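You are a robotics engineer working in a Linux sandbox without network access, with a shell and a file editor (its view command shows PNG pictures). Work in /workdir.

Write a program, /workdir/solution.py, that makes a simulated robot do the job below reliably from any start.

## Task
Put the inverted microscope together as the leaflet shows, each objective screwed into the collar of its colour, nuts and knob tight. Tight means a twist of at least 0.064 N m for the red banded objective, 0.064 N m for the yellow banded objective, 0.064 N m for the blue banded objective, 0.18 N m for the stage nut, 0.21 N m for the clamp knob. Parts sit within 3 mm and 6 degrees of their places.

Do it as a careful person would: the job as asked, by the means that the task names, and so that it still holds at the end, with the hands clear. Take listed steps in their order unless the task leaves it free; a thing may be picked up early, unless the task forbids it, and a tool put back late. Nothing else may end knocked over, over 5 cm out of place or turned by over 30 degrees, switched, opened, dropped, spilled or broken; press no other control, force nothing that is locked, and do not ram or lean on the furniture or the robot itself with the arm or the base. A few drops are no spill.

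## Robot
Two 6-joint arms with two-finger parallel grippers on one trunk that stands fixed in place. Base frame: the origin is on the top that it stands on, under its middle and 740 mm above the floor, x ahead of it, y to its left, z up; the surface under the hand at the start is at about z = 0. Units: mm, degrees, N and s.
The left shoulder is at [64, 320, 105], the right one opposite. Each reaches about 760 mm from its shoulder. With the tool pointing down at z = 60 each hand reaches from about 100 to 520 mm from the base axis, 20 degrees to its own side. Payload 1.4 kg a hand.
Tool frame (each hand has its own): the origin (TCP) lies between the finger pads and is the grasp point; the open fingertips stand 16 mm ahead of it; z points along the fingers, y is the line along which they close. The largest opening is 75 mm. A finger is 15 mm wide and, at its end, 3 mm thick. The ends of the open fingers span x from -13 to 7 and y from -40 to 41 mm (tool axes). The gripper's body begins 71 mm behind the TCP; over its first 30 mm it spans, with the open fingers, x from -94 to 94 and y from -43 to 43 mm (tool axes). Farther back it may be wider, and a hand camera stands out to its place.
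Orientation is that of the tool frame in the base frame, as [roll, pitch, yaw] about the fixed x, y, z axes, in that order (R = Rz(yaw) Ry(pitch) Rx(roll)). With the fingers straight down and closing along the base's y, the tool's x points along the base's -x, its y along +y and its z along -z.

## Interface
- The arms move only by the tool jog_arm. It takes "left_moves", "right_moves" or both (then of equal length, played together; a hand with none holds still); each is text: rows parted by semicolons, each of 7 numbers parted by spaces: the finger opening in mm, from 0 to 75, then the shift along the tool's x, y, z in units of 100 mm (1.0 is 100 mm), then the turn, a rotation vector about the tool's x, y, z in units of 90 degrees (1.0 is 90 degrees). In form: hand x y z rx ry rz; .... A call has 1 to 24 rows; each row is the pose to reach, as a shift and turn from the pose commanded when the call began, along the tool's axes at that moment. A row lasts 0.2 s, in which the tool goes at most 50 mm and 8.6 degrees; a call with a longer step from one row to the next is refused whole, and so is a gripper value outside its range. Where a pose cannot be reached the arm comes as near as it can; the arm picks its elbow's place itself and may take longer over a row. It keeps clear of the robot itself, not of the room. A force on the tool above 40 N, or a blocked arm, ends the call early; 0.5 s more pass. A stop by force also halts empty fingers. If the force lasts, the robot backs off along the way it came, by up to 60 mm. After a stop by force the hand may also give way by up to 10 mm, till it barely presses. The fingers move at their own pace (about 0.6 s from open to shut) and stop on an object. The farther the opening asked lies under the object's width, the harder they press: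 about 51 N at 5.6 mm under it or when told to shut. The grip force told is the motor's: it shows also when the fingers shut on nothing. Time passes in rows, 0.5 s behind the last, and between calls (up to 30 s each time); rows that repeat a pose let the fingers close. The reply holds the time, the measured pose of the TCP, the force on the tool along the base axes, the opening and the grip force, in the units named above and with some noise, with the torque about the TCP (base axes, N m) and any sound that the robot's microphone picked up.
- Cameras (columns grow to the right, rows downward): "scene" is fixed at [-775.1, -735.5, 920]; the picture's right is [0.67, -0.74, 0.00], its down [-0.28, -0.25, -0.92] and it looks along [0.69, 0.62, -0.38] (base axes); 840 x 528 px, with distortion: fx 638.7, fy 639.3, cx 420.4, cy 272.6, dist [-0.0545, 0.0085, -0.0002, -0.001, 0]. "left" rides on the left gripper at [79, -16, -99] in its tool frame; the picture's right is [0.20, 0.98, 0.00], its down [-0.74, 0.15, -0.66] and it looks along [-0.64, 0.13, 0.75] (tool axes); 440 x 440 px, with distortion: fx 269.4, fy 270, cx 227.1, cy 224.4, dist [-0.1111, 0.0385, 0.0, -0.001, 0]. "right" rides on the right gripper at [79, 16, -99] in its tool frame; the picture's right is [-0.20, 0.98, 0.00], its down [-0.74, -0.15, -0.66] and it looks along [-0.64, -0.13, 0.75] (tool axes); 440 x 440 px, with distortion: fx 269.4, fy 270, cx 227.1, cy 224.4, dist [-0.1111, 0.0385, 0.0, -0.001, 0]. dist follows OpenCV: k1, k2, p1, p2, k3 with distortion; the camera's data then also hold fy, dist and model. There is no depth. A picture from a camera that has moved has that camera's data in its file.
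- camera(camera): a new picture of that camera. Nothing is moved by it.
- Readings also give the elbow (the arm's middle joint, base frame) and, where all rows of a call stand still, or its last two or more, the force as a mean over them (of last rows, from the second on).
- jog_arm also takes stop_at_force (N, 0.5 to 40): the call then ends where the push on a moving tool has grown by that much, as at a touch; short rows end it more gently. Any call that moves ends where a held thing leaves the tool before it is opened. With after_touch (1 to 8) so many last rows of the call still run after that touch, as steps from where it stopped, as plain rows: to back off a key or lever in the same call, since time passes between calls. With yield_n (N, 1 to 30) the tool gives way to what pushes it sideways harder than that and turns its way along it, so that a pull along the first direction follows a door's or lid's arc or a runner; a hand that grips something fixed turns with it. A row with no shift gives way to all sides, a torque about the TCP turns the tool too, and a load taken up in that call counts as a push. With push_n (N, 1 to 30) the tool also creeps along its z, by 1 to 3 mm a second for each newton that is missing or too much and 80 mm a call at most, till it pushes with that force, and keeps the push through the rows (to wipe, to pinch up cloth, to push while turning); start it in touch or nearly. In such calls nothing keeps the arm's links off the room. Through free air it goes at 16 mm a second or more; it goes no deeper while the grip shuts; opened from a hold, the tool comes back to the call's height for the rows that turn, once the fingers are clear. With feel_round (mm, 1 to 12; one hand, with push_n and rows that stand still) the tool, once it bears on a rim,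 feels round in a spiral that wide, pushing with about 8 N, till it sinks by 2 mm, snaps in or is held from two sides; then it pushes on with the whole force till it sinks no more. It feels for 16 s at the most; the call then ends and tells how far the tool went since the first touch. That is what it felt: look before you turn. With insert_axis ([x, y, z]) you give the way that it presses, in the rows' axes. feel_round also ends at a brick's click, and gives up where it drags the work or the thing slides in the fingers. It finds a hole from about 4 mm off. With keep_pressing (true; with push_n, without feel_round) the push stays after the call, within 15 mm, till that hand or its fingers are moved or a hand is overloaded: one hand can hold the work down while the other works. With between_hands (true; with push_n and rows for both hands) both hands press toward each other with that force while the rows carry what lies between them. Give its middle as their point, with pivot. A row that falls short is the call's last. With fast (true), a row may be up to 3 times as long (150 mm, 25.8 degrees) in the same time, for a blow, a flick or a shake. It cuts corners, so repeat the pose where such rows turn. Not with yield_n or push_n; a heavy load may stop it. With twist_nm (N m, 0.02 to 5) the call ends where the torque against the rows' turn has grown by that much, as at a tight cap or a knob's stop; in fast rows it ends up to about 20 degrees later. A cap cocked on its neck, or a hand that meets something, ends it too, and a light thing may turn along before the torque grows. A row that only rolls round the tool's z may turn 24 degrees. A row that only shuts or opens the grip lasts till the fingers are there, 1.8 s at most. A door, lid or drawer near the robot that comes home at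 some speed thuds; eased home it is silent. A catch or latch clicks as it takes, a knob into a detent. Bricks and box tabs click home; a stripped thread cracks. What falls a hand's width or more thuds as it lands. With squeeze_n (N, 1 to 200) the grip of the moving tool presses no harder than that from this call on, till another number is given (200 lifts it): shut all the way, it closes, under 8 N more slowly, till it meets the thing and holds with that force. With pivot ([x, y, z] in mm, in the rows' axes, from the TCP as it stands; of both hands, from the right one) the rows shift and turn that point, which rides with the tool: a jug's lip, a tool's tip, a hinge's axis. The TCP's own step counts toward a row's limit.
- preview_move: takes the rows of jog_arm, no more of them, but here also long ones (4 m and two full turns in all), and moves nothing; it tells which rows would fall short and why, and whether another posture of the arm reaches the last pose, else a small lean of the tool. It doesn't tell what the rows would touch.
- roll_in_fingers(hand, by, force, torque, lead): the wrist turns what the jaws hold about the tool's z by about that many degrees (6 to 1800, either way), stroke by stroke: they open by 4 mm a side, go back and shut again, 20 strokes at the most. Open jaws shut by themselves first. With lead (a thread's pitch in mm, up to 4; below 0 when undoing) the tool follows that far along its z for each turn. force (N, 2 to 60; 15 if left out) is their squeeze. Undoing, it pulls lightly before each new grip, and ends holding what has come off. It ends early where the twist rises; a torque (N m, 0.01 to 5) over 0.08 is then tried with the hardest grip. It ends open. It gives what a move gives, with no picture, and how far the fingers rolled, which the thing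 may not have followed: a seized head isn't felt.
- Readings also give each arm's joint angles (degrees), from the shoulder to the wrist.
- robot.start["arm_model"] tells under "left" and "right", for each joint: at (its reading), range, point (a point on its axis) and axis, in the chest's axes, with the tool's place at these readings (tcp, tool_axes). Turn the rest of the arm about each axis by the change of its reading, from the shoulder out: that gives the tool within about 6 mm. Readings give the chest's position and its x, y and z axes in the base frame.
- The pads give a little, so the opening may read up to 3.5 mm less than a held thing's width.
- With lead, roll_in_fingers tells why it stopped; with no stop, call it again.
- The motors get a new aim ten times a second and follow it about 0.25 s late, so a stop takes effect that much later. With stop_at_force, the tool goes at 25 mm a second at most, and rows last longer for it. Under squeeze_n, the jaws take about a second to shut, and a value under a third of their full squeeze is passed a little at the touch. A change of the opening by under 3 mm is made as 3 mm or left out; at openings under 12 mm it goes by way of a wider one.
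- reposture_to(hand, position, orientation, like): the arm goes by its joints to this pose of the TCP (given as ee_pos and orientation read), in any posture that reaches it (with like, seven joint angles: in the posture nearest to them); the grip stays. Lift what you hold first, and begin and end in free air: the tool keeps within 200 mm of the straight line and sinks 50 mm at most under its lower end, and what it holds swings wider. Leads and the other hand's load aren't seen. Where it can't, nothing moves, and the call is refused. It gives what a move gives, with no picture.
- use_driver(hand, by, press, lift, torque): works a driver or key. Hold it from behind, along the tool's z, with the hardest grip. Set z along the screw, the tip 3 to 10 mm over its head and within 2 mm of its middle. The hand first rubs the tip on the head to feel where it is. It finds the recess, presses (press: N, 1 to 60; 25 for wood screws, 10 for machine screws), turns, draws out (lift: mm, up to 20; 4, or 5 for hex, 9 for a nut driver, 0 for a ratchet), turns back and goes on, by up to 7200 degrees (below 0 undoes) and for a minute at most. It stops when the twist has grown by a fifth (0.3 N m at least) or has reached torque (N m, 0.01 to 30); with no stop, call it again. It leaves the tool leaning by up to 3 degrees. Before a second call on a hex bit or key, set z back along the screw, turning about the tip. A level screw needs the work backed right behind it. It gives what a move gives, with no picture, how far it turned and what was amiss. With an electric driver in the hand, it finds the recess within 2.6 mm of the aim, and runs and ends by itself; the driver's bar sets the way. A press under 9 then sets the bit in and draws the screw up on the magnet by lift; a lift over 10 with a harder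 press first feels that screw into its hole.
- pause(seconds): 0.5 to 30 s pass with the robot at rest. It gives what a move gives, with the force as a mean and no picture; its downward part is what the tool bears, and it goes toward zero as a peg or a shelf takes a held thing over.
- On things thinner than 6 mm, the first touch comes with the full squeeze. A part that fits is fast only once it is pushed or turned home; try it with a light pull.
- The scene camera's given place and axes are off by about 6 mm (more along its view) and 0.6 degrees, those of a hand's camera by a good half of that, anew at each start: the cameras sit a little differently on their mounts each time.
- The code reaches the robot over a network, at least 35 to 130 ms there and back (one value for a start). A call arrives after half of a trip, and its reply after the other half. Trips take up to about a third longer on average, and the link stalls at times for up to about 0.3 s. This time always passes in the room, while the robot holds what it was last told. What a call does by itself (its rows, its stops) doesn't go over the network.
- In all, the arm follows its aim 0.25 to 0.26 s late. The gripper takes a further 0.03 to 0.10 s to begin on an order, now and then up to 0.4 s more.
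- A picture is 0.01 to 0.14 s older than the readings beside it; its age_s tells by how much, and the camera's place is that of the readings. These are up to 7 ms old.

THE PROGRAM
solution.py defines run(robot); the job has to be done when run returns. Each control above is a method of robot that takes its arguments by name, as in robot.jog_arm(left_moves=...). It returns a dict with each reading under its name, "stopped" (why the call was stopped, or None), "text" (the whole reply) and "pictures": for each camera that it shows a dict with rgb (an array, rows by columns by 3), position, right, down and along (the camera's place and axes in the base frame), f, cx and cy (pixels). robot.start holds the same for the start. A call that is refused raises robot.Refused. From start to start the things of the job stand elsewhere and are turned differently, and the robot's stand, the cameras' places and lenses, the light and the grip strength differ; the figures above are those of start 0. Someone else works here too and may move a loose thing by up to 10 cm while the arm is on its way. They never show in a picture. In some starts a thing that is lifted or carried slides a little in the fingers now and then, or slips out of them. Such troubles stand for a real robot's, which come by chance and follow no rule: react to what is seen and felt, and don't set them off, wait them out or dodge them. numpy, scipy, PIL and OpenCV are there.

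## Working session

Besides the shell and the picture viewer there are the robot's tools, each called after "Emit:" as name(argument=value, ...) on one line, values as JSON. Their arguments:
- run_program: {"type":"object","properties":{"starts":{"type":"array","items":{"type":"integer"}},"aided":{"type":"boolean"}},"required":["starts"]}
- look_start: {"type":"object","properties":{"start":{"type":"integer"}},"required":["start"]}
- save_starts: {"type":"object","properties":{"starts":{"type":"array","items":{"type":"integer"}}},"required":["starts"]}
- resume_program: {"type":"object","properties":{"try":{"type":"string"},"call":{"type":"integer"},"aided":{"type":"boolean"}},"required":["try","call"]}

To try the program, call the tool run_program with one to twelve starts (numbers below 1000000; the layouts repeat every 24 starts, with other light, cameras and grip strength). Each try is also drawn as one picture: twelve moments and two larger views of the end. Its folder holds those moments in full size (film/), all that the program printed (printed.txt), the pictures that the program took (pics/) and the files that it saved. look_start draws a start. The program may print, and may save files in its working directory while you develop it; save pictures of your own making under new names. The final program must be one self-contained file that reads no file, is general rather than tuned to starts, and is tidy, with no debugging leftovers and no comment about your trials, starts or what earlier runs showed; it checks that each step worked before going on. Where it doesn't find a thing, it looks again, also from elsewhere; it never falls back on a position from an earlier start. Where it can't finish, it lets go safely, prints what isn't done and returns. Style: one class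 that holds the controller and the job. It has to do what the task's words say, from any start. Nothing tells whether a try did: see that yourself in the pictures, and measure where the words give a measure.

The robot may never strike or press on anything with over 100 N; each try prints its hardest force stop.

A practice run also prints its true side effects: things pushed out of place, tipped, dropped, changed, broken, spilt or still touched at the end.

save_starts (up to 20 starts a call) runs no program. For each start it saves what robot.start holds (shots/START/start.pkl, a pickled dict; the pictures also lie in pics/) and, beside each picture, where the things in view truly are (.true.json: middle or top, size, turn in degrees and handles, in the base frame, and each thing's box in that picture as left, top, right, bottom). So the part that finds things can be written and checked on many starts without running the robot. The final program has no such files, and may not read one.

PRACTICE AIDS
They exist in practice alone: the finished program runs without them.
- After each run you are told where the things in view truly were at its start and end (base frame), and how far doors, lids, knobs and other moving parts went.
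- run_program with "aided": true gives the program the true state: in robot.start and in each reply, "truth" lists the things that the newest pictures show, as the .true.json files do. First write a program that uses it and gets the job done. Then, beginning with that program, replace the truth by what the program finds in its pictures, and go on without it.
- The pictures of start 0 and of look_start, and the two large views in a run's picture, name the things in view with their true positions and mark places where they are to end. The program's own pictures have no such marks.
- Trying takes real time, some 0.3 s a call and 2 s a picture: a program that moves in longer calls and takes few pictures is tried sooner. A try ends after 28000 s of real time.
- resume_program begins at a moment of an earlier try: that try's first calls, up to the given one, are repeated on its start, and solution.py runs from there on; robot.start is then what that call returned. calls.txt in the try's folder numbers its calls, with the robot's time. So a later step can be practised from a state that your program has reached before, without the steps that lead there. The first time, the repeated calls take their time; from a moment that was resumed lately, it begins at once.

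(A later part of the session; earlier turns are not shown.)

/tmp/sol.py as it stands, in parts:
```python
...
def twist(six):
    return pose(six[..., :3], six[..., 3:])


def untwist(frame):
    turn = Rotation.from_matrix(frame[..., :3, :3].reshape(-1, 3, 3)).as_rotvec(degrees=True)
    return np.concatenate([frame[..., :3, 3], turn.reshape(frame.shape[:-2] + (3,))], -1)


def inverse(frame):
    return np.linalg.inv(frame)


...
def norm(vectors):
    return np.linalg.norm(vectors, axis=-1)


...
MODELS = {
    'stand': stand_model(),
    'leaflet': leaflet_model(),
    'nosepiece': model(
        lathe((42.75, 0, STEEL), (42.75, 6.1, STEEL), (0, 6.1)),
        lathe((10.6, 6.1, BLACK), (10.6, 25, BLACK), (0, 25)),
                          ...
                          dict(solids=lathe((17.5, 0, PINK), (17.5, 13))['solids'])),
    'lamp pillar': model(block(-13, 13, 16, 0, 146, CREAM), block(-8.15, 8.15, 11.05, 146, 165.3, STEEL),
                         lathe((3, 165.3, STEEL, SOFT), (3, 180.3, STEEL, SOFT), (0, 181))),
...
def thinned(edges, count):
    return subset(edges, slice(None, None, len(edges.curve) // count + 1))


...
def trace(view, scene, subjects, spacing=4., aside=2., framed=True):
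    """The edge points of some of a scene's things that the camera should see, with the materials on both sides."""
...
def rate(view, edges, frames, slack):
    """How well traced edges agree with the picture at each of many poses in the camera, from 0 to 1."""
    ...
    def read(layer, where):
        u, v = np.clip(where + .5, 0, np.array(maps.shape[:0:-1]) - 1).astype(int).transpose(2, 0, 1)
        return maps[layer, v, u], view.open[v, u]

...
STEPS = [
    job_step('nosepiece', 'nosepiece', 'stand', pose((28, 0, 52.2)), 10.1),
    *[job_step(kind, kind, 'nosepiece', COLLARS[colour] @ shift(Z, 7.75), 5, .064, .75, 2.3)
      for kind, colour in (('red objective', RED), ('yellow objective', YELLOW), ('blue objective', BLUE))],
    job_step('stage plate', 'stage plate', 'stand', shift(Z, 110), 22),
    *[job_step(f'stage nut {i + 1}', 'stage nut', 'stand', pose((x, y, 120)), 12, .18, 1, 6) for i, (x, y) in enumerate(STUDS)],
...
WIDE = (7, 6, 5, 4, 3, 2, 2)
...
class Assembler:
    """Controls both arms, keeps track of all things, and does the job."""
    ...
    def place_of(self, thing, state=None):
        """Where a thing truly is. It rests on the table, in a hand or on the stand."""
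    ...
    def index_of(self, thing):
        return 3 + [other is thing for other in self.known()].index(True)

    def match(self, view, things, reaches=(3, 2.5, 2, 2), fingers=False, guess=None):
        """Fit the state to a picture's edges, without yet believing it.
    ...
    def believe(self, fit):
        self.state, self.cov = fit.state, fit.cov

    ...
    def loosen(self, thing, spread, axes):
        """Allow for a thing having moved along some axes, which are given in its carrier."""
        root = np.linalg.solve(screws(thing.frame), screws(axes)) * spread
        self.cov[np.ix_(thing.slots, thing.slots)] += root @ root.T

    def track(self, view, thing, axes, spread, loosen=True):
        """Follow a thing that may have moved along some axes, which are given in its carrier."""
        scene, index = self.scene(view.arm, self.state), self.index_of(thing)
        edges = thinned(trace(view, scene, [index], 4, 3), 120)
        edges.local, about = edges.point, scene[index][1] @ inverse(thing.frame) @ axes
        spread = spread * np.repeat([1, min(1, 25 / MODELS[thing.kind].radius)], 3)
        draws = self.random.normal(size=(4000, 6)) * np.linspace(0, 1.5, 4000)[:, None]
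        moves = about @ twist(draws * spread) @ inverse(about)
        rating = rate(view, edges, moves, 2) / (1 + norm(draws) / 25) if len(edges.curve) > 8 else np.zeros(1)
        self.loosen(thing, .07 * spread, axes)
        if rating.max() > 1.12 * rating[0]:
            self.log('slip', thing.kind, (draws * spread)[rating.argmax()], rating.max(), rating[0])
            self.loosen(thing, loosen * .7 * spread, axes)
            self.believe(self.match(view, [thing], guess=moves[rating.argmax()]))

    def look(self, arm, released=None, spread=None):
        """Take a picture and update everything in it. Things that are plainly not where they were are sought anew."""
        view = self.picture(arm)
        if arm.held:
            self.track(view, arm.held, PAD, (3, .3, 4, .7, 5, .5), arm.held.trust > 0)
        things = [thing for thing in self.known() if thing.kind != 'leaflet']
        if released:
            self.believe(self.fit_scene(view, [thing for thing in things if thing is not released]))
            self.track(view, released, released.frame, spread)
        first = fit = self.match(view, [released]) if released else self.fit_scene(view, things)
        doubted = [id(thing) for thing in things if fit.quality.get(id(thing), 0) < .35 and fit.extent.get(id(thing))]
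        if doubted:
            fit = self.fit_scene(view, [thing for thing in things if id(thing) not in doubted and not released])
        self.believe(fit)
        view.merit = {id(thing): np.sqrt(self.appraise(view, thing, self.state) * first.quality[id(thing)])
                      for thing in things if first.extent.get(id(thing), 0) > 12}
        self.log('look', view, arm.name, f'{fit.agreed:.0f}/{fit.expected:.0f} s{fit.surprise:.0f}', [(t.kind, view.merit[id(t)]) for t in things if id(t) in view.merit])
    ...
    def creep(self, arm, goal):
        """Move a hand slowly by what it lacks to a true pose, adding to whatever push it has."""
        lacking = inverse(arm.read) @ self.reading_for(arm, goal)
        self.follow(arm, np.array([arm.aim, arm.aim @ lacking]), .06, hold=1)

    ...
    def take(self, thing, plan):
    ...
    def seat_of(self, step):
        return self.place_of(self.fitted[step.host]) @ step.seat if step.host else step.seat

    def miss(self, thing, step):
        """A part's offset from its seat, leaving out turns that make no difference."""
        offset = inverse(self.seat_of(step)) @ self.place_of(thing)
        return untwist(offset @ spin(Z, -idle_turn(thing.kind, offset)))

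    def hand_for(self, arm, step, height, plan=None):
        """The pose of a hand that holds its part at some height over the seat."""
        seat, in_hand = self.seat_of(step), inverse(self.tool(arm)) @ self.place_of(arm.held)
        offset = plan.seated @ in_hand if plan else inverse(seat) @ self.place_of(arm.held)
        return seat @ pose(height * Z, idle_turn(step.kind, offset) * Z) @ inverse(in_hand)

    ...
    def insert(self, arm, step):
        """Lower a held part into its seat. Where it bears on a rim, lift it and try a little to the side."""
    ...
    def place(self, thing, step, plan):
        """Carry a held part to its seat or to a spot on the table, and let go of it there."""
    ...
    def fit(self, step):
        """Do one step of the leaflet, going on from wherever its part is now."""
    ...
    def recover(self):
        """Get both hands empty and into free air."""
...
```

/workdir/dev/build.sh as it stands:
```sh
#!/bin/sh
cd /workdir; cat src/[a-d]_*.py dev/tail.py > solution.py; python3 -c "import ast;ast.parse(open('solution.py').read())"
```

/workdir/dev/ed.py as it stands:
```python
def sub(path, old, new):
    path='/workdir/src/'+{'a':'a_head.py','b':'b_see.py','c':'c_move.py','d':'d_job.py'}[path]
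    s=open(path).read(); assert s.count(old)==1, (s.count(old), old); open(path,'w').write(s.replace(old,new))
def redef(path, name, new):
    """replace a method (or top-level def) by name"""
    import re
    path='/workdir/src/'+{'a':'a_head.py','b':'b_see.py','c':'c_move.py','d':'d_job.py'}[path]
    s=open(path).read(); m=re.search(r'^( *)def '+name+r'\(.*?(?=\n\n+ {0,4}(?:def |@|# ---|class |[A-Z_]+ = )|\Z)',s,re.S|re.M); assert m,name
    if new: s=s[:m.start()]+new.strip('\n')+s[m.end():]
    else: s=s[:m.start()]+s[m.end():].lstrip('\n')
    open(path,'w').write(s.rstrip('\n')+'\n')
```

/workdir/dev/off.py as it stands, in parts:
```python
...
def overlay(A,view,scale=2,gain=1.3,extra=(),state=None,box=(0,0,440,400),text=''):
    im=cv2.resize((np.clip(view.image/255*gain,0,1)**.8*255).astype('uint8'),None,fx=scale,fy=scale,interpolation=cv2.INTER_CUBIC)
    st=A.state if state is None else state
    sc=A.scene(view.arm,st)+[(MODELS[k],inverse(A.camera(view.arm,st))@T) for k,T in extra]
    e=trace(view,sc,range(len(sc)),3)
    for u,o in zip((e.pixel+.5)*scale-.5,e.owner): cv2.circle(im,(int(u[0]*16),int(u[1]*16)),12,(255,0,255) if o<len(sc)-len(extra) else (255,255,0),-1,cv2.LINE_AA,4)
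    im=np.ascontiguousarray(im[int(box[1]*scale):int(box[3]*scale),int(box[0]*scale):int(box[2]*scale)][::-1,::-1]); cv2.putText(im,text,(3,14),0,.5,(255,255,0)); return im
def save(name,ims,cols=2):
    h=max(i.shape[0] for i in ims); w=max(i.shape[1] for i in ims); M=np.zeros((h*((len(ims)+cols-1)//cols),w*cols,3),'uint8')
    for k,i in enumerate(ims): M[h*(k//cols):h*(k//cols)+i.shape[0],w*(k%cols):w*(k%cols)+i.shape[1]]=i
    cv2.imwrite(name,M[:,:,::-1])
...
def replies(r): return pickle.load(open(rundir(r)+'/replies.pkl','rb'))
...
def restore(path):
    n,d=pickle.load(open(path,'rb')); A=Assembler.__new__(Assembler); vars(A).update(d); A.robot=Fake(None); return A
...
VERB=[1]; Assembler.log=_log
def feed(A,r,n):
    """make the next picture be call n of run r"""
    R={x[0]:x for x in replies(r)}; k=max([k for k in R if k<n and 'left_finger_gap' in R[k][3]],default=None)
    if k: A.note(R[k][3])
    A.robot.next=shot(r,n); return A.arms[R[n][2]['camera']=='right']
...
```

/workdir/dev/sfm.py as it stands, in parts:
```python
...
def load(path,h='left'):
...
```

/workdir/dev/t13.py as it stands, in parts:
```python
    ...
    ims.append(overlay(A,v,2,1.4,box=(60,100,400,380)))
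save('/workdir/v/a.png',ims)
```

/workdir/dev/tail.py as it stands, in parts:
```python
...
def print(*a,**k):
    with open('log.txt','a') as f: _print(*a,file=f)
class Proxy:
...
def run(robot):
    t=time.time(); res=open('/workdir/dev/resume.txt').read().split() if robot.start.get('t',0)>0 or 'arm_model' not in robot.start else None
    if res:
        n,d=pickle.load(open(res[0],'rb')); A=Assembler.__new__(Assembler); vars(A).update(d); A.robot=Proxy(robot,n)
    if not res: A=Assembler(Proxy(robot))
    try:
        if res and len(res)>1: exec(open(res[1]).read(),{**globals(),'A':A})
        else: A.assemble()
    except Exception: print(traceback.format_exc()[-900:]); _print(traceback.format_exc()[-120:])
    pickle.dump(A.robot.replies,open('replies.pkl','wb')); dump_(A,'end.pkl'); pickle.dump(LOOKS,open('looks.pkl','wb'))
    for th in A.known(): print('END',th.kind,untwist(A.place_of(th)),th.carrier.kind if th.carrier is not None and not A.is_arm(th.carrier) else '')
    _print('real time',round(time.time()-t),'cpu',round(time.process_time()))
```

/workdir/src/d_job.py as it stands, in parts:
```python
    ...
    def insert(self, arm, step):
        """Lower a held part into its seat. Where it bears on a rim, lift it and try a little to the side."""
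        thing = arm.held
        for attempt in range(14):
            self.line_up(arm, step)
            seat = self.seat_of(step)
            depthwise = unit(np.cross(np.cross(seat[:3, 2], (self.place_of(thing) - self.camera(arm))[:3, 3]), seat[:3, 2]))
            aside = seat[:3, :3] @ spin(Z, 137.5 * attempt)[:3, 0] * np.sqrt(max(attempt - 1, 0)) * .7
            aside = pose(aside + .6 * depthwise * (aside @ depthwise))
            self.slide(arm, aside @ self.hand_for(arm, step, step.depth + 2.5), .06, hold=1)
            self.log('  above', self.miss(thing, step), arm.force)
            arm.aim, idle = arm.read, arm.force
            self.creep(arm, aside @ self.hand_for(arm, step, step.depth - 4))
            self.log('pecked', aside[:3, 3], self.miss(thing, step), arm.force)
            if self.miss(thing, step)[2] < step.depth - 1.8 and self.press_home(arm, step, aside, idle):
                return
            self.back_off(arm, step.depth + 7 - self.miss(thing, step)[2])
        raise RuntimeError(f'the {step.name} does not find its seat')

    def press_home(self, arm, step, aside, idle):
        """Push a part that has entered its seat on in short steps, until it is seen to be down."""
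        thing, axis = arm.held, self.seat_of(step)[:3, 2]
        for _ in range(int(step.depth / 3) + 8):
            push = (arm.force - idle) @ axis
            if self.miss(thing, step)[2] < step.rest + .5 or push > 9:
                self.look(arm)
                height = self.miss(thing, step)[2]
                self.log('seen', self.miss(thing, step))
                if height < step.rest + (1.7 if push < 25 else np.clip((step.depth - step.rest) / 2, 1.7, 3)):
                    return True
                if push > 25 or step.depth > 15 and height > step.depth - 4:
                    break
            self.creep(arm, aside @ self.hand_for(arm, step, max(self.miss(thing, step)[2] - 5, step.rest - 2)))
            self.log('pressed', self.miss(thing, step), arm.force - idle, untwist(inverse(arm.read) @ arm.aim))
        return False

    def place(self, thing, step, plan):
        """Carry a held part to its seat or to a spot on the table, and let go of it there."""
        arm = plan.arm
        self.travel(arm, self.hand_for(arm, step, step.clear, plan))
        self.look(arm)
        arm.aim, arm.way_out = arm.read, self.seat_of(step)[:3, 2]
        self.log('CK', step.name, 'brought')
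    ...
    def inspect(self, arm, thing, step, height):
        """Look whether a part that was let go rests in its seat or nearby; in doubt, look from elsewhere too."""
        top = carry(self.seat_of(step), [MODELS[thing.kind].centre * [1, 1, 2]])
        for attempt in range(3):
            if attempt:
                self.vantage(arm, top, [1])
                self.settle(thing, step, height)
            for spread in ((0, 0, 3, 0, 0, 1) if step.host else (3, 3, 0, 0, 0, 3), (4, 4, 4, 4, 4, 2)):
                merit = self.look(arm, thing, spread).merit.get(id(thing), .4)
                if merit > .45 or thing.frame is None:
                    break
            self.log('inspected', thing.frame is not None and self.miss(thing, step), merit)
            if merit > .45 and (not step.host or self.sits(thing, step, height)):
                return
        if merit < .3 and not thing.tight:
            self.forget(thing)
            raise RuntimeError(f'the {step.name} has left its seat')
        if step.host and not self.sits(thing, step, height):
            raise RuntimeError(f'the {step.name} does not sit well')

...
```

```bash
cd /workdir && cat > /tmp/e.py <<'EOF'
import sys; sys.path.insert(0,'/workdir/dev')
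from ed import *
redef('b','track','''
    def track(self, view, thing, axes, spread, loosen=True):
        """Follow a thing that may have moved along some axes, which are given in its carrier; far if it fits badly."""
        def quality(fit):
            return fit.quality.get(id(thing), 1)

        def likeliest(count, scale, start=0):
            draws = start + self.random.normal(size=(count, 6)) * np.linspace(0, scale, count)[:, None]
            moves = about @ twist(draws * spread) @ inverse(about)
            rating = rate(view, edges, moves, 2) / (1 + norm(draws) / 25 / max(scale - 1, 1))
            return draws[rating.argmax()], moves[rating.argmax()], rating.max() / max(rating[0], 1e-3)

        scene, index = self.scene(view.arm, self.state), self.index_of(thing)
        edges = thinned(trace(view, scene, [index], 4, 3), 120)
        edges.local, about = edges.point, scene[index][1] @ inverse(thing.frame) @ axes
        spread = spread * np.repeat([1, min(1, 25 / MODELS[thing.kind].radius)], 3)
        self.loosen(thing, .07 * spread, axes)
        if len(edges.curve) < 9:
            return
        draw, move, gain = likeliest(4000, 1.5)
        if gain > 1.12:
            self.log('slip', thing.kind, draw * spread, gain)
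            self.loosen(thing, loosen * .7 * spread, axes)
            self.believe(self.match(view, [thing], guess=move))
        near, cov = quality(self.match(view, [thing])), self.cov.copy()
        if near < .42:
            self.loosen(thing, 2 * spread, axes)
            far = max((self.match(view, [thing], WIDE, guess=likeliest(1500, 5)[1]) for _ in range(6)), key=quality)
            self.log('far', thing.kind, near, quality(far), (far.state - self.state)[thing.slots])
            self.believe(far if quality(far) > max(near + .15, .42) else Record(state=self.state, cov=cov))
''')
EOF
python3 /tmp/e.py; cat > dev/t16.py <<'EOF'
from off import *
A=restore('/workdir/runs/026_start2/ck/446.pkl'); A.things
R=replies('029'); cams=[x[0] for x in R if x[1]=='camera']; st=[s for s in STEPS if s.kind=='lamp pillar'][0]
ims=[]
for n in cams:
    arm=feed(A,'029',n); VERB[0]=n>500 or n==472; t=time.time()
    v=A.look(arm); 
    if VERB[0]: print(n,A.miss(arm.held,st),round(time.time()-t,1))
    if n in(469,526): ims.append(overlay(A,v,1.5,box=(100,0,340,380)))
    if n>536: break
save('/workdir/v/a.png',ims)
EOF
cd dev && python3 t16.py | cut -c1-200 | sed 's/np.float64//g' | grep -v ^look
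```

```text
472 [ 1.33  0.48 54.04 -0.31  0.03  0.16] 1.9
502 [ 0.46 -3.65 62.9  -0.66 -0.12 -0.  ] 0.6
504 [ 0.15 -2.03 56.68 -0.32 -0.01  0.1 ] 0.7
516 [-0.29  1.14  6.75  0.23  0.06 -0.46] 1.0
518 [-0.27  1.35  4.1   0.21  0.16 -0.44] 1.0
520 [-0.81  1.64 -0.74  0.38  0.61 -0.07] 0.7
far lamp pillar 0.26 0.6 [ -0.55 -10.99  -5.57  -3.32   0.3    0.36]
524 [ 1.37 12.28 62.12  3.56 -0.92  1.13] 1.1
526 [ 1.09 13.83 53.78  3.47 -0.62  0.86] 0.8
far lamp pillar 0.24 0.5 [ 1.49  5.52 -0.05  1.98 -0.72 -0.28]
531 [ 2.73 19.97 55.2   3.84 -0.15  1.11] 1.4
far lamp pillar 0.38 0.48 [-0.21  9.4  -0.66  2.78  0.05  0.2 ]
536 [ 2.81 13.15 54.59  2.19 -0.28  0.69] 1.9
541 [ 0.21  1.91 51.88  0.79  0.4  -0.11] 1.4
```

```bash
cd /workdir && cat > /tmp/e.py <<'EOF'
import sys; sys.path.insert(0,'/workdir/dev')
from ed import *
redef('d','press_home','''
    def press_home(self, arm, step, aside, idle):
        """Push a part that has entered its seat on in short steps, until it is seen to be down.

        The long pillar wedges under a push, so once it is well in it is left to slide home by its weight.
        """
        thing, axis, slides = arm.held, self.seat_of(step)[:3, 2], step.kind == 'lamp pillar'
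        for _ in range(int(step.depth / 3) + 8):
            push = (arm.force - idle) @ axis
            if self.miss(thing, step)[2] < step.rest + .5 or push > 9:
                self.look(arm)
                height = self.miss(thing, step)[2]
                self.log('seen', self.miss(thing, step))
                if height < step.rest + (1.7 if push < 25 else np.clip((step.depth - step.rest) / 2, 1.7, 3)):
                    return True
                if slides and height < step.depth - 8:
                    return True
                if push > (14 if slides else 25) or step.depth > 15 and height > step.depth - 4:
                    break
            self.creep(arm, aside @ self.hand_for(arm, step, max(self.miss(thing, step)[2] - 5, step.rest - 2)))
            self.log('pressed', self.miss(thing, step), arm.force - idle, untwist(inverse(arm.read) @ arm.aim))
        return False
''')
sub('d',"for spread in ((0, 0, 3, 0, 0, 1) if step.host","for spread in ((0, 0, max(3, step.depth / 5), 0, 0, 1) if step.host")
p='/workdir/dev/tail.py'; s=open(p).read()
old=s[s.index("    t=time.time(); res="):s.index("    if not res: A=")]
s=s.replace(old,'''    t=time.time(); res=None
    if robot.start.get('t',0)>0 or 'arm_model' not in robot.start:
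        L=[l.split() for l in open('/workdir/dev/resume.txt') if l.strip()]; C=[pickle.load(open(l[0],'rb')) for l in L]
        k=np.argmin([sum(norm(a.read[:3,3]-robot.start[a.name+'_ee_pos']) for a in c[1]['arms']) for c in C]); res=L[k]
        n,d=C[k]; A=Assembler.__new__(Assembler); vars(A).update(d); A.robot=Proxy(robot,n); print('resumed',res)
''')
open(p,'w').write(s)
EOF
python3 /tmp/e.py; cat > dev/e6.py <<'EOF'
arm=[a for a in A.arms if a.held][0]; th=arm.held; st=[s for s in STEPS if s.kind==th.kind and s.name not in A.fitted][0]
plan=Record(arm=arm,width=arm.width,seated=inverse(A.seat_of(st))@A.hand_for(arm,st,0))
for k in range(5):
    A.log('=== trial',k)
    try:
        if k:
            plan=A.plan(th,A.place_of(th),A.seat_of(st),st.clear)
            if not np.isfinite(plan.cost): A.log('no plan'); break
            A.take(th,plan)
        A.place(th,st,plan)
    except RuntimeError as e:
        A.log('CK','TROUBLE',e); A.recover()
EOF
cat > dev/resume.txt <<'EOF'
/workdir/runs/026_start2/ck/446.pkl /workdir/dev/e6.py
/workdir/runs/026_start7/ck/503.pkl /workdir/dev/e6.py
/workdir/runs/026_start8/ck/506.pkl /workdir/dev/e6.py
EOF
dev/build.sh
```

```text
(no output)
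```

Emit:
resume_program(try="026_start2", call=446)

```text
start 2: the program ran to its end; ended at 1157 s after 113 calls; force stops 0; side effects: none; picture: runs/030_start2/film.png
truly, at the start (base frame, mm): microscope stand middle [308.0, 295.0, 66.0], turned -74.0 degrees; nosepiece middle [220.0, 548.0, 13.0], turned -81.0 degrees; stage plate middle [211.0, 1.0, 5.0], turned -75.0 degrees; culture dish middle [205.0, -155.0, 7.0], turned -83.0 degrees; lamp pillar middle [380.0, -172.0, 91.0], turned -114.0 degrees; lamp arm middle [457.0, -85.0, 11.0], turned -100.0 degrees; condenser middle [442.0, 538.0, 24.0], turned -110.0 degrees; light filter middle [341.0, -39.0, 7.0], turned -109.0 degrees; lamp housing middle [494.0, 618.0, 25.0], turned -119.0 degrees; eyepiece middle [322.0, 606.0, 27.0], turned -129.0 degrees; eyecup middle [424.0, 605.0, 10.0], turned -98.0 degrees; eyepiece middle [461.0, 693.0, 27.0], turned -99.0 degrees; eyecup middle [349.0, 680.0, 10.0], turned -115.0 degrees; red banded objective middle [273.0, 658.0, 17.0], turned -84.0 degrees; yellow banded objective middle [270.0, 699.0, 20.0], turned -100.0 degrees; blue banded objective middle [136.0, 570.0, 23.0], turned -57.0 degrees
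truly, at the end (base frame, mm): microscope stand middle [308.0, 295.0, 66.0], turned -74.0 degrees; nosepiece middle [318.0, 260.0, 65.0], turned -77.0 degrees; stage plate middle [311.0, 287.0, 115.0], turned -74.0 degrees; dish ring middle [311.0, 287.0, 122.0], turned 156.0 degrees; culture dish middle [312.0, 287.0, 132.0], turned -4.0 degrees; lamp pillar middle [341.0, 178.0, 141.0], turned -74.0 degrees; lamp arm middle [457.0, -85.0, 11.0], turned -100.0 degrees; condenser middle [442.0, 538.0, 24.0], turned -110.0 degrees; light filter middle [341.0, -39.0, 7.0], turned -109.0 degrees; lamp housing middle [494.0, 618.0, 25.0], turned -119.0 degrees; eyepiece middle [322.0, 606.0, 27.0], turned -129.0 degrees; eyecup middle [424.0, 605.0, 10.0], turned -98.0 degrees; eyepiece middle [461.0, 693.0, 27.0], turned -99.0 degrees; eyecup middle [349.0, 680.0, 10.0], turned -115.0 degrees; red banded objective middle [311.0, 287.0, 77.0], turned 157.0 degrees; blue banded objective middle [297.0, 240.0, 83.0], turned -134.0 degrees
real time 424 cpu 32
```

Emit:
resume_program(try="026_start7", call=503)

```text
start 7: the program ran to its end; ended at 1261 s after 110 calls; force stops 0; side effects: none; picture: runs/031_start7/film.png
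truly, at the start (base frame, mm): microscope stand middle [252.0, 293.0, 66.0], turned -83.0 degrees; stage plate middle [229.0, 3.0, 5.0], turned -90.0 degrees; culture dish middle [291.0, -140.0, 7.0], turned -119.0 degrees; lamp pillar middle [385.0, -33.0, 91.0], turned -81.0 degrees; lamp arm middle [470.0, -64.0, 11.0], turned -99.0 degrees; condenser middle [422.0, 436.0, 24.0], turned -73.0 degrees; light filter middle [160.0, -150.0, 7.0], turned -78.0 degrees; lamp housing middle [482.0, 572.0, 25.0], turned -97.0 degrees; eyepiece middle [260.0, 627.0, 27.0], turned -89.0 degrees; eyecup middle [319.0, 645.0, 10.0], turned -74.0 degrees; eyepiece middle [556.0, 631.0, 27.0], turned -98.0 degrees; eyecup middle [317.0, 713.0, 10.0], turned -75.0 degrees; red banded objective middle [144.0, 502.0, 17.0], turned -92.0 degrees; yellow banded objective middle [141.0, 566.0, 20.0], turned -58.0 degrees; blue banded objective middle [130.0, 628.0, 23.0], turned -110.0 degrees; stage nut middle [441.0, 186.0, 7.0], turned -77.0 degrees
truly, at the end (base frame, mm): microscope stand middle [252.0, 293.0, 66.0], turned -83.0 degrees; nosepiece middle [256.0, 257.0, 65.0], turned -85.0 degrees; stage plate middle [253.0, 285.0, 115.0], turned -83.0 degrees; dish ring middle [253.0, 286.0, 122.0], turned -104.0 degrees; culture dish middle [254.0, 286.0, 132.0], turned -65.0 degrees; lamp pillar middle [266.0, 174.0, 141.0], turned -83.0 degrees; lamp arm middle [259.0, 234.0, 205.0], turned -83.0 degrees; condenser middle [422.0, 436.0, 24.0], turned -73.0 degrees; light filter middle [160.0, -150.0, 7.0], turned -78.0 degrees; lamp housing middle [482.0, 572.0, 25.0], turned -97.0 degrees; eyecup middle [319.0, 645.0, 10.0], turned -74.0 degrees; eyepiece middle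 [556.0, 631.0, 27.0], turned -98.0 degrees; yellow banded objective middle [281.0, 245.0, 80.0], turned -150.0 degrees; blue banded objective middle [233.0, 241.0, 83.0], turned 166.0 degrees; stage nut middle [306.0, 360.0, 127.0], turned -95.0 degrees; stage nut middle [199.0, 210.0, 127.0], turned -128.0 degrees
real time 379 cpu 34
```

```bash
cd /workdir; for r in 030 031; do grep -vE "\] look|^END|travel|above|TEXT" runs/${r}_*/log.txt | cut -c1-135 | sed -E 's/ +/ /g' | head -64; done
```

```text
resumed ['/workdir/runs/026_start2/ck/446.pkl', '/workdir/dev/e6.py']
[446 979s] === trial 0
[448 980s] CK lamp pillar brought
[450 983s] lined [-2.22 -0.33 57.09 0.14 0.36 0.29]
[452 988s] pecked [0. 0. 0.] [ 0.62 0.26 45.97 0.05 -0.22 -0.02] [ 0. -0.9 4.5]
[453 989s] pressed [ 0.55 3.38 44.89 0.85 -0.24 -0.31] [-2.5 0.6 7.3] [ 4. 0.36 1.27 -0.6 0.88 0.14]
[454 991s] pressed [ 0.42 3.6 41.35 0.68 0.32 -0.32] [-1.4 -0.9 6.4] [ 6.26 1.59 0.53 -0.68 1.55 -0.29]
[455 993s] pressed [ 0.23 3.77 39.82 0.69 0.19 -0.27] [-2.8 -1.6 9.1] [10.25 2.49 0.83 -0.81 2.24 -0.61]
[456 993s] seen [-0.08 3.68 40.33 0.73 0.34 -0.22]
[460 998s] inspected [ 0.12 0.01 -0.61 0.09 -0.07 -0.13] 0.62
[460 998s] === trial 1
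[460 998s] plan lamp pillar left cost 28.25 pitch 40 width 26 [-35. -14. 111. 53. 29. -47.]
[466 1010s] gripped 25.7 26 [-0.85 0.16 0.61 -0.24 -0.3 0.09] 54.4
[468 1013s] in hand [ 0.23 0.07 -0.54 -0.26 -2.02 -0.15] 25.7 [-1.8 0.6 -4.9]
[470 1016s] CK lamp pillar brought
[472 1018s] lined [-0.12 -0.98 57.17 -0.4 0.24 -0.31]
[474 1023s] pecked [0. 0. 0.] [ 0.22 1.18 45.74 0.13 -0.04 -0.11] [ 2.5 -1.2 0.5]
[475 1025s] pressed [ 0.89 0.85 40.73 0.24 -0.03 -0.12] [-0.7 2.6 -0.6] [ 0.76 0.94 -1.01 -0.22 0.36 -0.14]
[476 1026s] pressed [ 0.52 0.99 36.99 0.35 -0.18 -0.04] [-0.8 1.6 0.2] [ 1.76 1.17 -0.2 -0.4 0.7 -0.06]
[477 1028s] pressed [-0.77 1.74 34.42 0.35 -0.02 0.28] [-7. 3.2 2.5] [ 4.19 0.58 1. -0.27 1.06 0.17]
[478 1030s] pressed [ 0.05 1.08 30.73 0.56 0. 0.17] [-4.3 2.2 9.6] [ 4.95 0.74 1.97 -0.19 1.62 0.31]
[479 1030s] seen [ 0.02 1.94 31.68 0.72 -0.08 0.28]
[483 1035s] inspected [ 0.14 0.01 -0.81 0.04 0.01 -0.45] 0.71
[483 1035s] === trial 2
[483 1035s] plan lamp pillar left cost 28.27 pitch 40 width 26 [-35. -14. 110. 53. 29. -46.]
[489 1047s] gripped 25.7 26 [ 0.76 -0.76 -0.4 -0.2 0.14 0.12] 54.1
[491 1050s] in hand [ 1.4 0.13 -1.31 -0.7 -2. -0.28] 25.7 [-1.7 2.5 -5. ]
[493 1052s] CK lamp pillar brought
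[495 1055s] lined [ 0.41 -1.07 56.87 -0.25 -0.25 0.02]
[497 1060s] pecked [0. 0. 0.] [ 0.89 0.67 45.49 0.12 -0.25 -0.08] [ 1.3 -1.5 0.4]
[498 1061s] pressed [ 0.87 0.57 42.03 0.31 0. -0.11] [-0.7 -0.1 0.7] [ 0.83 1.31 0.58 -0.34 0.41 0. ]
[499 1063s] pressed [-0.35 1.57 39.01 0.32 -0.08 0.23] [-3.2 -0.8 6.4] [ 2.85 0.98 1.53 -0.27 0.74 0.23]
[500 1065s] pressed [-0.6 1.57 35.28 0.34 -0.24 0.41] [-4.1 0.5 7.2] [ 4.47 0.06 1.96 -0.21 1.1 0.69]
[501 1066s] pressed [-0.02 1.07 32.59 0.65 -0.2 0.3 ] [-6. 1.3 13.9] [ 5.79 -0.14 3.87 -0.22 1.75 1.04]
[502 1066s] seen [-0.18 2.27 34.06 0.8 -0.38 0.5 ]
[506 1072s] inspected [ 0.18 0.07 -0.63 0.09 0.02 -0.3 ] 0.66
[506 1072s] === trial 3
[506 1072s] plan lamp pillar left cost 28.29 pitch 40 width 26 [-35. -14. 110. 54. 29. -46.]
[511 1082s] gripped 25.7 26 [-0.17 -0.76 -0.28 0.34 -0.35 -0.23] 54.0
[513 1084s] in hand [-1.24 0.22 0.13 -0.08 -1.13 -0.59] 25.7 [-1.5 1.9 -5.2]
[515 1087s] CK lamp pillar brought
[517 1089s] lined [ 1.06 0.36 56.13 -0.24 -0.08 -0.19]
[519 1094s] pecked [0. 0. 0.] [ 0.95 0.71 45.87 0.29 0.01 -0.29] [ 2.7 -0.3 1.6]
[520 1096s] pressed [-0.26 1.69 41.53 0.09 -0.09 0.15] [ 0. -0.3 0.6] [ 1.57 0.55 -0.64 -0.16 0.38 -0.06]
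[521 1098s] pressed [ 0.99 0.66 36.62 0.21 -0.15 -0.01] [1.2 0.1 0.2] [ 1.77 1.23 -0.75 -0.3 0.59 0.02]
[522 1099s] pressed [ 0.42 0.54 31.34 0.11 -0.01 0.22] [2.3 1.4 1.2] [ 1.81 1.68 -1.21 -0.17 0.7 0.2 ]
[523 1101s] pressed [ 0.2 1.23 27.22 0.11 -0.01 0.22] [ 0.6 -0.1 0.1] [ 3.18 1.97 -1.25 -0.05 0.81 0.37]
[524 1103s] pressed [ 0.73 0.48 22.28 0.23 -0.23 0.13] [1.8 0. 0. ] [ 3.24 2.27 -1.27 -0.16 1.04 0.62]
[525 1105s] pressed [ 0.12 1.12 18.38 0.22 -0.16 0.19] [-0.6 0.7 3.3] [ 4.54 2.19 -0.91 -0.17 1.26 0.86]
[526 1106s] pressed [ 0.83 1.09 14.05 0.33 -0.31 0.06] [0.9 0.5 1.3] [ 5.34 2.5 -0.73 -0.38 1.59 1.1 ]
[527 1108s] pressed [-0.11 1.23 11.36 0.22 -0.16 0.19] [-3.5 2.5 3.3] [ 7.55 2.31 0.46 -0.4 1.82 1.35]
[528 1110s] pressed [-0.13 1.22 6.87 0.22 -0.09 0.25] [-1.7 -1.4 6.7] [ 8.59 2.19 0.24 -0.31 2.05 1.61]
[529 1112s] pressed [ 1.06 0.24 1.38 0.12 0.06 -0.02] [-4.3 4. 2.9] [ 8.28 3.43 -0.29 -0.28 2.16 1.56]
[530 1113s] pressed [-0.15 0.69 -1.52 0.21 0.07 0.08] [-1.6 0. 6. ] [ 8.79 3.54 -0.2 -0.18 2.37 1.58]
[531 1113s] seen [-0.02 1.43 -0.76 0.28 -0.01 0.17]
[535 1119s] inspected [-0.04 -0. -1.38 -0.38 -0.04 -0.58] 0.72
[535 1119s] === trial 4
[535 1119s] plan lamp pillar left cost 28.11 pitch 40 width 26 [-35. -13. 110. 53. 28. -46.]
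[541 1131s] gripped 25.7 26 [ 0.64 0.19 0.28 -0.1 0. 0.04] 53.9
[543 1133s] in hand [ 1.6 0.15 -1.29 -0.64 -2.38 -0.32] 25.7 [-1.2 1.2 -5.7]
[545 1136s] CK lamp pillar brought
[547 1138s] lined [ 0.59 0.14 55.59 -0.3 -0.21 -0.24]
[549 1142s] pecked [0. 0. 0.] [ 0.78 0.49 45.78 0.12 0. -0.24] [ 2.2 -1.5 1.2]
[550 1144s] pressed [ 0.93 1.45 42.53 0.55 -0.27 -0.1 ] [-0.9 1. -2.1] [ 1.32 1.22 0.86 -0.46 0.64 -0.11]
resumed ['/workdir/runs/026_start7/ck/503.pkl', '/workdir/dev/e6.py']
[503 1094s] === trial 0
[505 1095s] CK lamp arm brought
[507 1098s] lined [-0.29 0.45 30.47 -0.15 0.37 0.3 ]
[509 1103s] pecked [0. 0. 0.] [-0.25 -1.05 16.98 -0.08 0.1 -0.16] [ 0.7 -1. 0.5]
[510 1105s] pressed [-0.28 0.53 12.17 0.02 0.09 0.13] [-2.2 1.4 0.5] [-0.97 -0.45 -0.11 0.1 -0.06 -0.16]
[511 1107s] pressed [-0.67 0.3 6.85 0.02 0.15 0.01] [-0.8 -0.2 0.4] [-1.04 -1.08 -0.52 0.2 -0.05 -0.28]
[512 1108s] pressed [ 0.01 -0.26 2.37 0.02 0.33 -0.15] [-1.4 2. 0.4] [-0.85 -0.89 -0.01 0.29 -0.04 -0.63]
[513 1110s] pressed [-0.78 0.93 0.3 0.14 -0.29 0.16] [-4.7 0.4 7.4] [ 1.58 -1.85 0.74 0.24 0.11 -0.31]
[514 1110s] seen [-0.53 1.19 -0.29 -0.08 -0.2 0.24]
[518 1115s] slip lamp arm [-0. -0. -1.68 -0. 0. 0.1 ] 1.19
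[518 1115s] inspected [ 0.47 -0.02 -0.76 0.07 -1.51 -0.13] 0.74
[518 1115s] === trial 1
[518 1115s] plan lamp arm left cost 39.88 pitch 50 width 35.7 [-56. -28. 110. 67. 43. -53.]
[525 1127s] gripped 35.1 35.7 [ 0.95 1.05 -0.43 -0.16 -0.07 -0.01] 57.8
[527 1129s] in hand [ 0.78 0.06 -0.5 -0.53 0.56 0.16] 35.1 [ 0.1 1.6 -3.2]
[529 1132s] CK lamp arm brought
[531 1134s] lined [ 0.78 -0.16 29.44 -0.36 -0.06 0.25]
[533 1139s] pecked [0. 0. 0.] [-0.55 0.34 16.92 0.16 0.04 -0.08] [ 0.5 -0.7 0.8]
[534 1141s] pressed [-0.34 1.29 12.54 0.14 0.34 0.01] [ 0.1 2.8 -4.1] [ 0.53 -0.75 -1.45 0.18 0.31 -0.34]
[535 1143s] pressed [ 0.11 0.39 8.55 0.03 0.46 -0.02] [ 0.6 2.5 -1.2] [ 1.5 -0.38 -1.18 0.45 0.34 -0.71]
[536 1145s] pressed [-0.51 0.56 4.21 0.16 0.09 0.1 ] [0.4 0.4 0.9] [ 2.33 -0.88 -1.18 0.58 0.51 -0.72]
[537 1146s] pressed [ 0.52 0.22 0.18 0.39 -0.13 -0.02] [0.5 2.2 2.8] [ 3.08 -0.48 -0.62 0.47 0.89 -0.63]
[538 1146s] seen [ 0.26 1.24 -0.88 0.28 0.2 0.15]
[542 1152s] slip lamp arm [ 0. -0. -1.58 -0. -0. 0.07] 1.2
[542 1152s] inspected [ 0.41 0.01 -0.89 -0.02 -1.46 -0.26] 0.72
[542 1152s] === trial 2
[542 1152s] plan lamp arm left cost 39.96 pitch 50 width 35.7 [-55. -28. 110. 67. 43. -53.]
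[549 1164s] gripped 35.1 35.7 [ 1.75 -0.07 -1.25 -0.21 0.54 0.45] 58.1
[551 1166s] slip lamp arm [-0.89 -0.01 -0.76 0.02 -0.21 0.01] 1.16
[551 1166s] in hand [ 0.98 0.05 -0.99 -0.39 0.51 0.45] 35.1 [-0.9 0.9 -4.7]
[553 1168s] CK lamp arm brought
[555 1171s] lined [ 1.2 0.54 29.24 -0.09 -0.14 -0.01]
[557 1176s] pecked [0. 0. 0.] [-0.3 0.3 18.85 0.22 -0.31 0.39] [-0.7 -1.4 1.6]
[558 1178s] pressed [-1.08 1.27 13.85 0.18 0.04 0.25] [-1.7 -1.3 0.5] [ 1.6 -1.42 -0.58 0.32 0.42 0.61]
[559 1180s] pressed [ 0.1 0.51 8.05 -0.05 0.32 -0.05] [ 0.3 -0.6 0.6] [ 1.27 -1.15 -1.54 0.49 0.38 0.32]
[560 1182s] pressed [-0.26 0.16 3.14 0.07 0.21 -0.01] [ 0.3 -2.4 1.3] [ 1.41 -1.29 -1.61 0.61 0.45 0.15]
[561 1184s] pressed [-0.56 0.8 -0.05 0.33 -0.51 -0.07] [-1.1 -0.4 4.3] [ 3.36 -2.12 -0.99 0.24 0.78 0.51]
[562 1184s] seen [ 0.17 1.03 -0.93 0.21 -0.26 -0.16]
[566 1188s] slip lamp arm [ 0. 0. -1.62 0. 0. 0. ] 1.21
[566 1188s] inspected [ 0.47 -0. -0.9 0.08 -1.44 -0.31] 0.72
[566 1188s] === trial 3
[566 1188s] plan lamp arm left cost 39.43 pitch 50 width 35.7 [-55. -29. 110. 67. 43. -53.]
[573 1200s] gripped 35.1 35.7 [ 0.79 1.18 -0.11 -0.24 0.23 0.07] 58.1
[575 1202s] in hand [ 0.77 0.14 -0.43 -0.51 0.63 0.23] 35.1 [ 0.5 0.5 -0.7]
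[577 1205s] CK lamp arm brought
[579 1208s] lined [ 0.33 -0.41 28.14 0.23 -0.43 0.46]
[581 1213s] pecked [0. 0. 0.] [-1.7 0.8 17.64 0.2 0.2 -0.01] [-1.3 0.3 -1.4]
[582 1215s] pressed [-0.9 -0.08 11.58 -0.14 0.73 -0.19] [ 0.6 0.2 -0.6] [-0.7 -2.2 -1.45 0.44 0.06 -0.86]
[583 1216s] pressed [-0.87 0.25 7.38 0.14 -0.29 0.28] [ 0.2 -0.2 0.3] [ 0.14 -3.29 -1.07 0.47 0.21 -0.47]
[584 1218s] pressed [-0.09 -0.33 2.62 0.11 0.2 0.01] [1.3 1.3 0. ] [ 0.02 -3.3 -0.64 0.6 0.31 -0.62]
[585 1220s] pressed [-0.33 0.75 -0.12 0.32 -0.04 0.08] [-2.3 2.7 5. ] [ 1.9 -3.66 0.04 0.64 0.63 -0.54]
[586 1220s] seen [-0.16 1.19 -0.81 0.16 0.32 0.17]
[590 1225s] slip lamp arm [-0. 0. -1.82 -0. 0. 0.09] 1.2
[590 1225s] inspected [ 0.35 0. -0.88 0.12 -1.37 0.16] 0.71
[590 1225s] === trial 4
[590 1225s] plan lamp arm left cost 39.81 pitch 50 width 35.7 [-56. -28. 109. 67. 43. -53.]
[596 1236s] gripped 35.1 35.7 [ 0.84 0.61 0.08 -0.13 -0.14 0.57] 57.7
[598 1238s] slip lamp arm [-0.48 0.03 -1.2 -0.05 -0.27 -0.01] 1.15
[598 1238s] in hand [ 0.42 0.05 0.42 -0.5 -0.01 0.74] 35.1 [-0.3 0.9 -4.3]
[600 1241s] CK lamp arm brought
[602 1244s] lined [ 0.92 -0.09 29.51 -0.29 -0.21 -0.13]
[604 1248s] pecked [0. 0. 0.] [-0.36 0.23 18.61 0.11 0.09 -0.18] [ 0.6 -1.7 0.9]
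[605 1250s] pressed [-0.18 -0.68 13.01 0.22 0.05 -0.15] [-0.5 -0.3 -0.4] [-0.4 -0.52 0.54 -0.17 0.31 -0.31]
```

```bash
cd /workdir && dev/build.sh && grep -c . solution.py && grep -E "inspected|TROUBLE" runs/030_start2/log.txt runs/031_start7/log.txt | cut -c1-120 | tail -12
```

```text
1486
runs/030_start2/log.txt:[460 998s] inspected [ 0.12  0.01 -0.61  0.09 -0.07 -0.13] 0.62
runs/030_start2/log.txt:[483 1035s] inspected [ 0.14  0.01 -0.81  0.04  0.01 -0.45] 0.71
runs/030_start2/log.txt:[506 1072s] inspected [ 0.18  0.07 -0.63  0.09  0.02 -0.3 ] 0.66
runs/030_start2/log.txt:[535 1119s] inspected [-0.04 -0.   -1.38 -0.38 -0.04 -0.58] 0.72
runs/030_start2/log.txt:[559 1157s] inspected [-0.01 -0.03 -1.03 -0.03  0.04 -0.68] 0.73
runs/031_start7/log.txt:[518 1115s] inspected [ 0.47 -0.02 -0.76  0.07 -1.51 -0.13] 0.74
runs/031_start7/log.txt:[542 1152s] inspected [ 0.41  0.01 -0.89 -0.02 -1.46 -0.26] 0.72
runs/031_start7/log.txt:[566 1188s] inspected [ 0.47 -0.   -0.9   0.08 -1.44 -0.31] 0.72
runs/031_start7/log.txt:[590 1225s] inspected [ 0.35  0.   -0.88  0.12 -1.37  0.16] 0.71
runs/031_start7/log.txt:[613 1260s] inspected [ 0.47  0.   -0.84  0.06 -1.3  -0.2 ] 0.73
```

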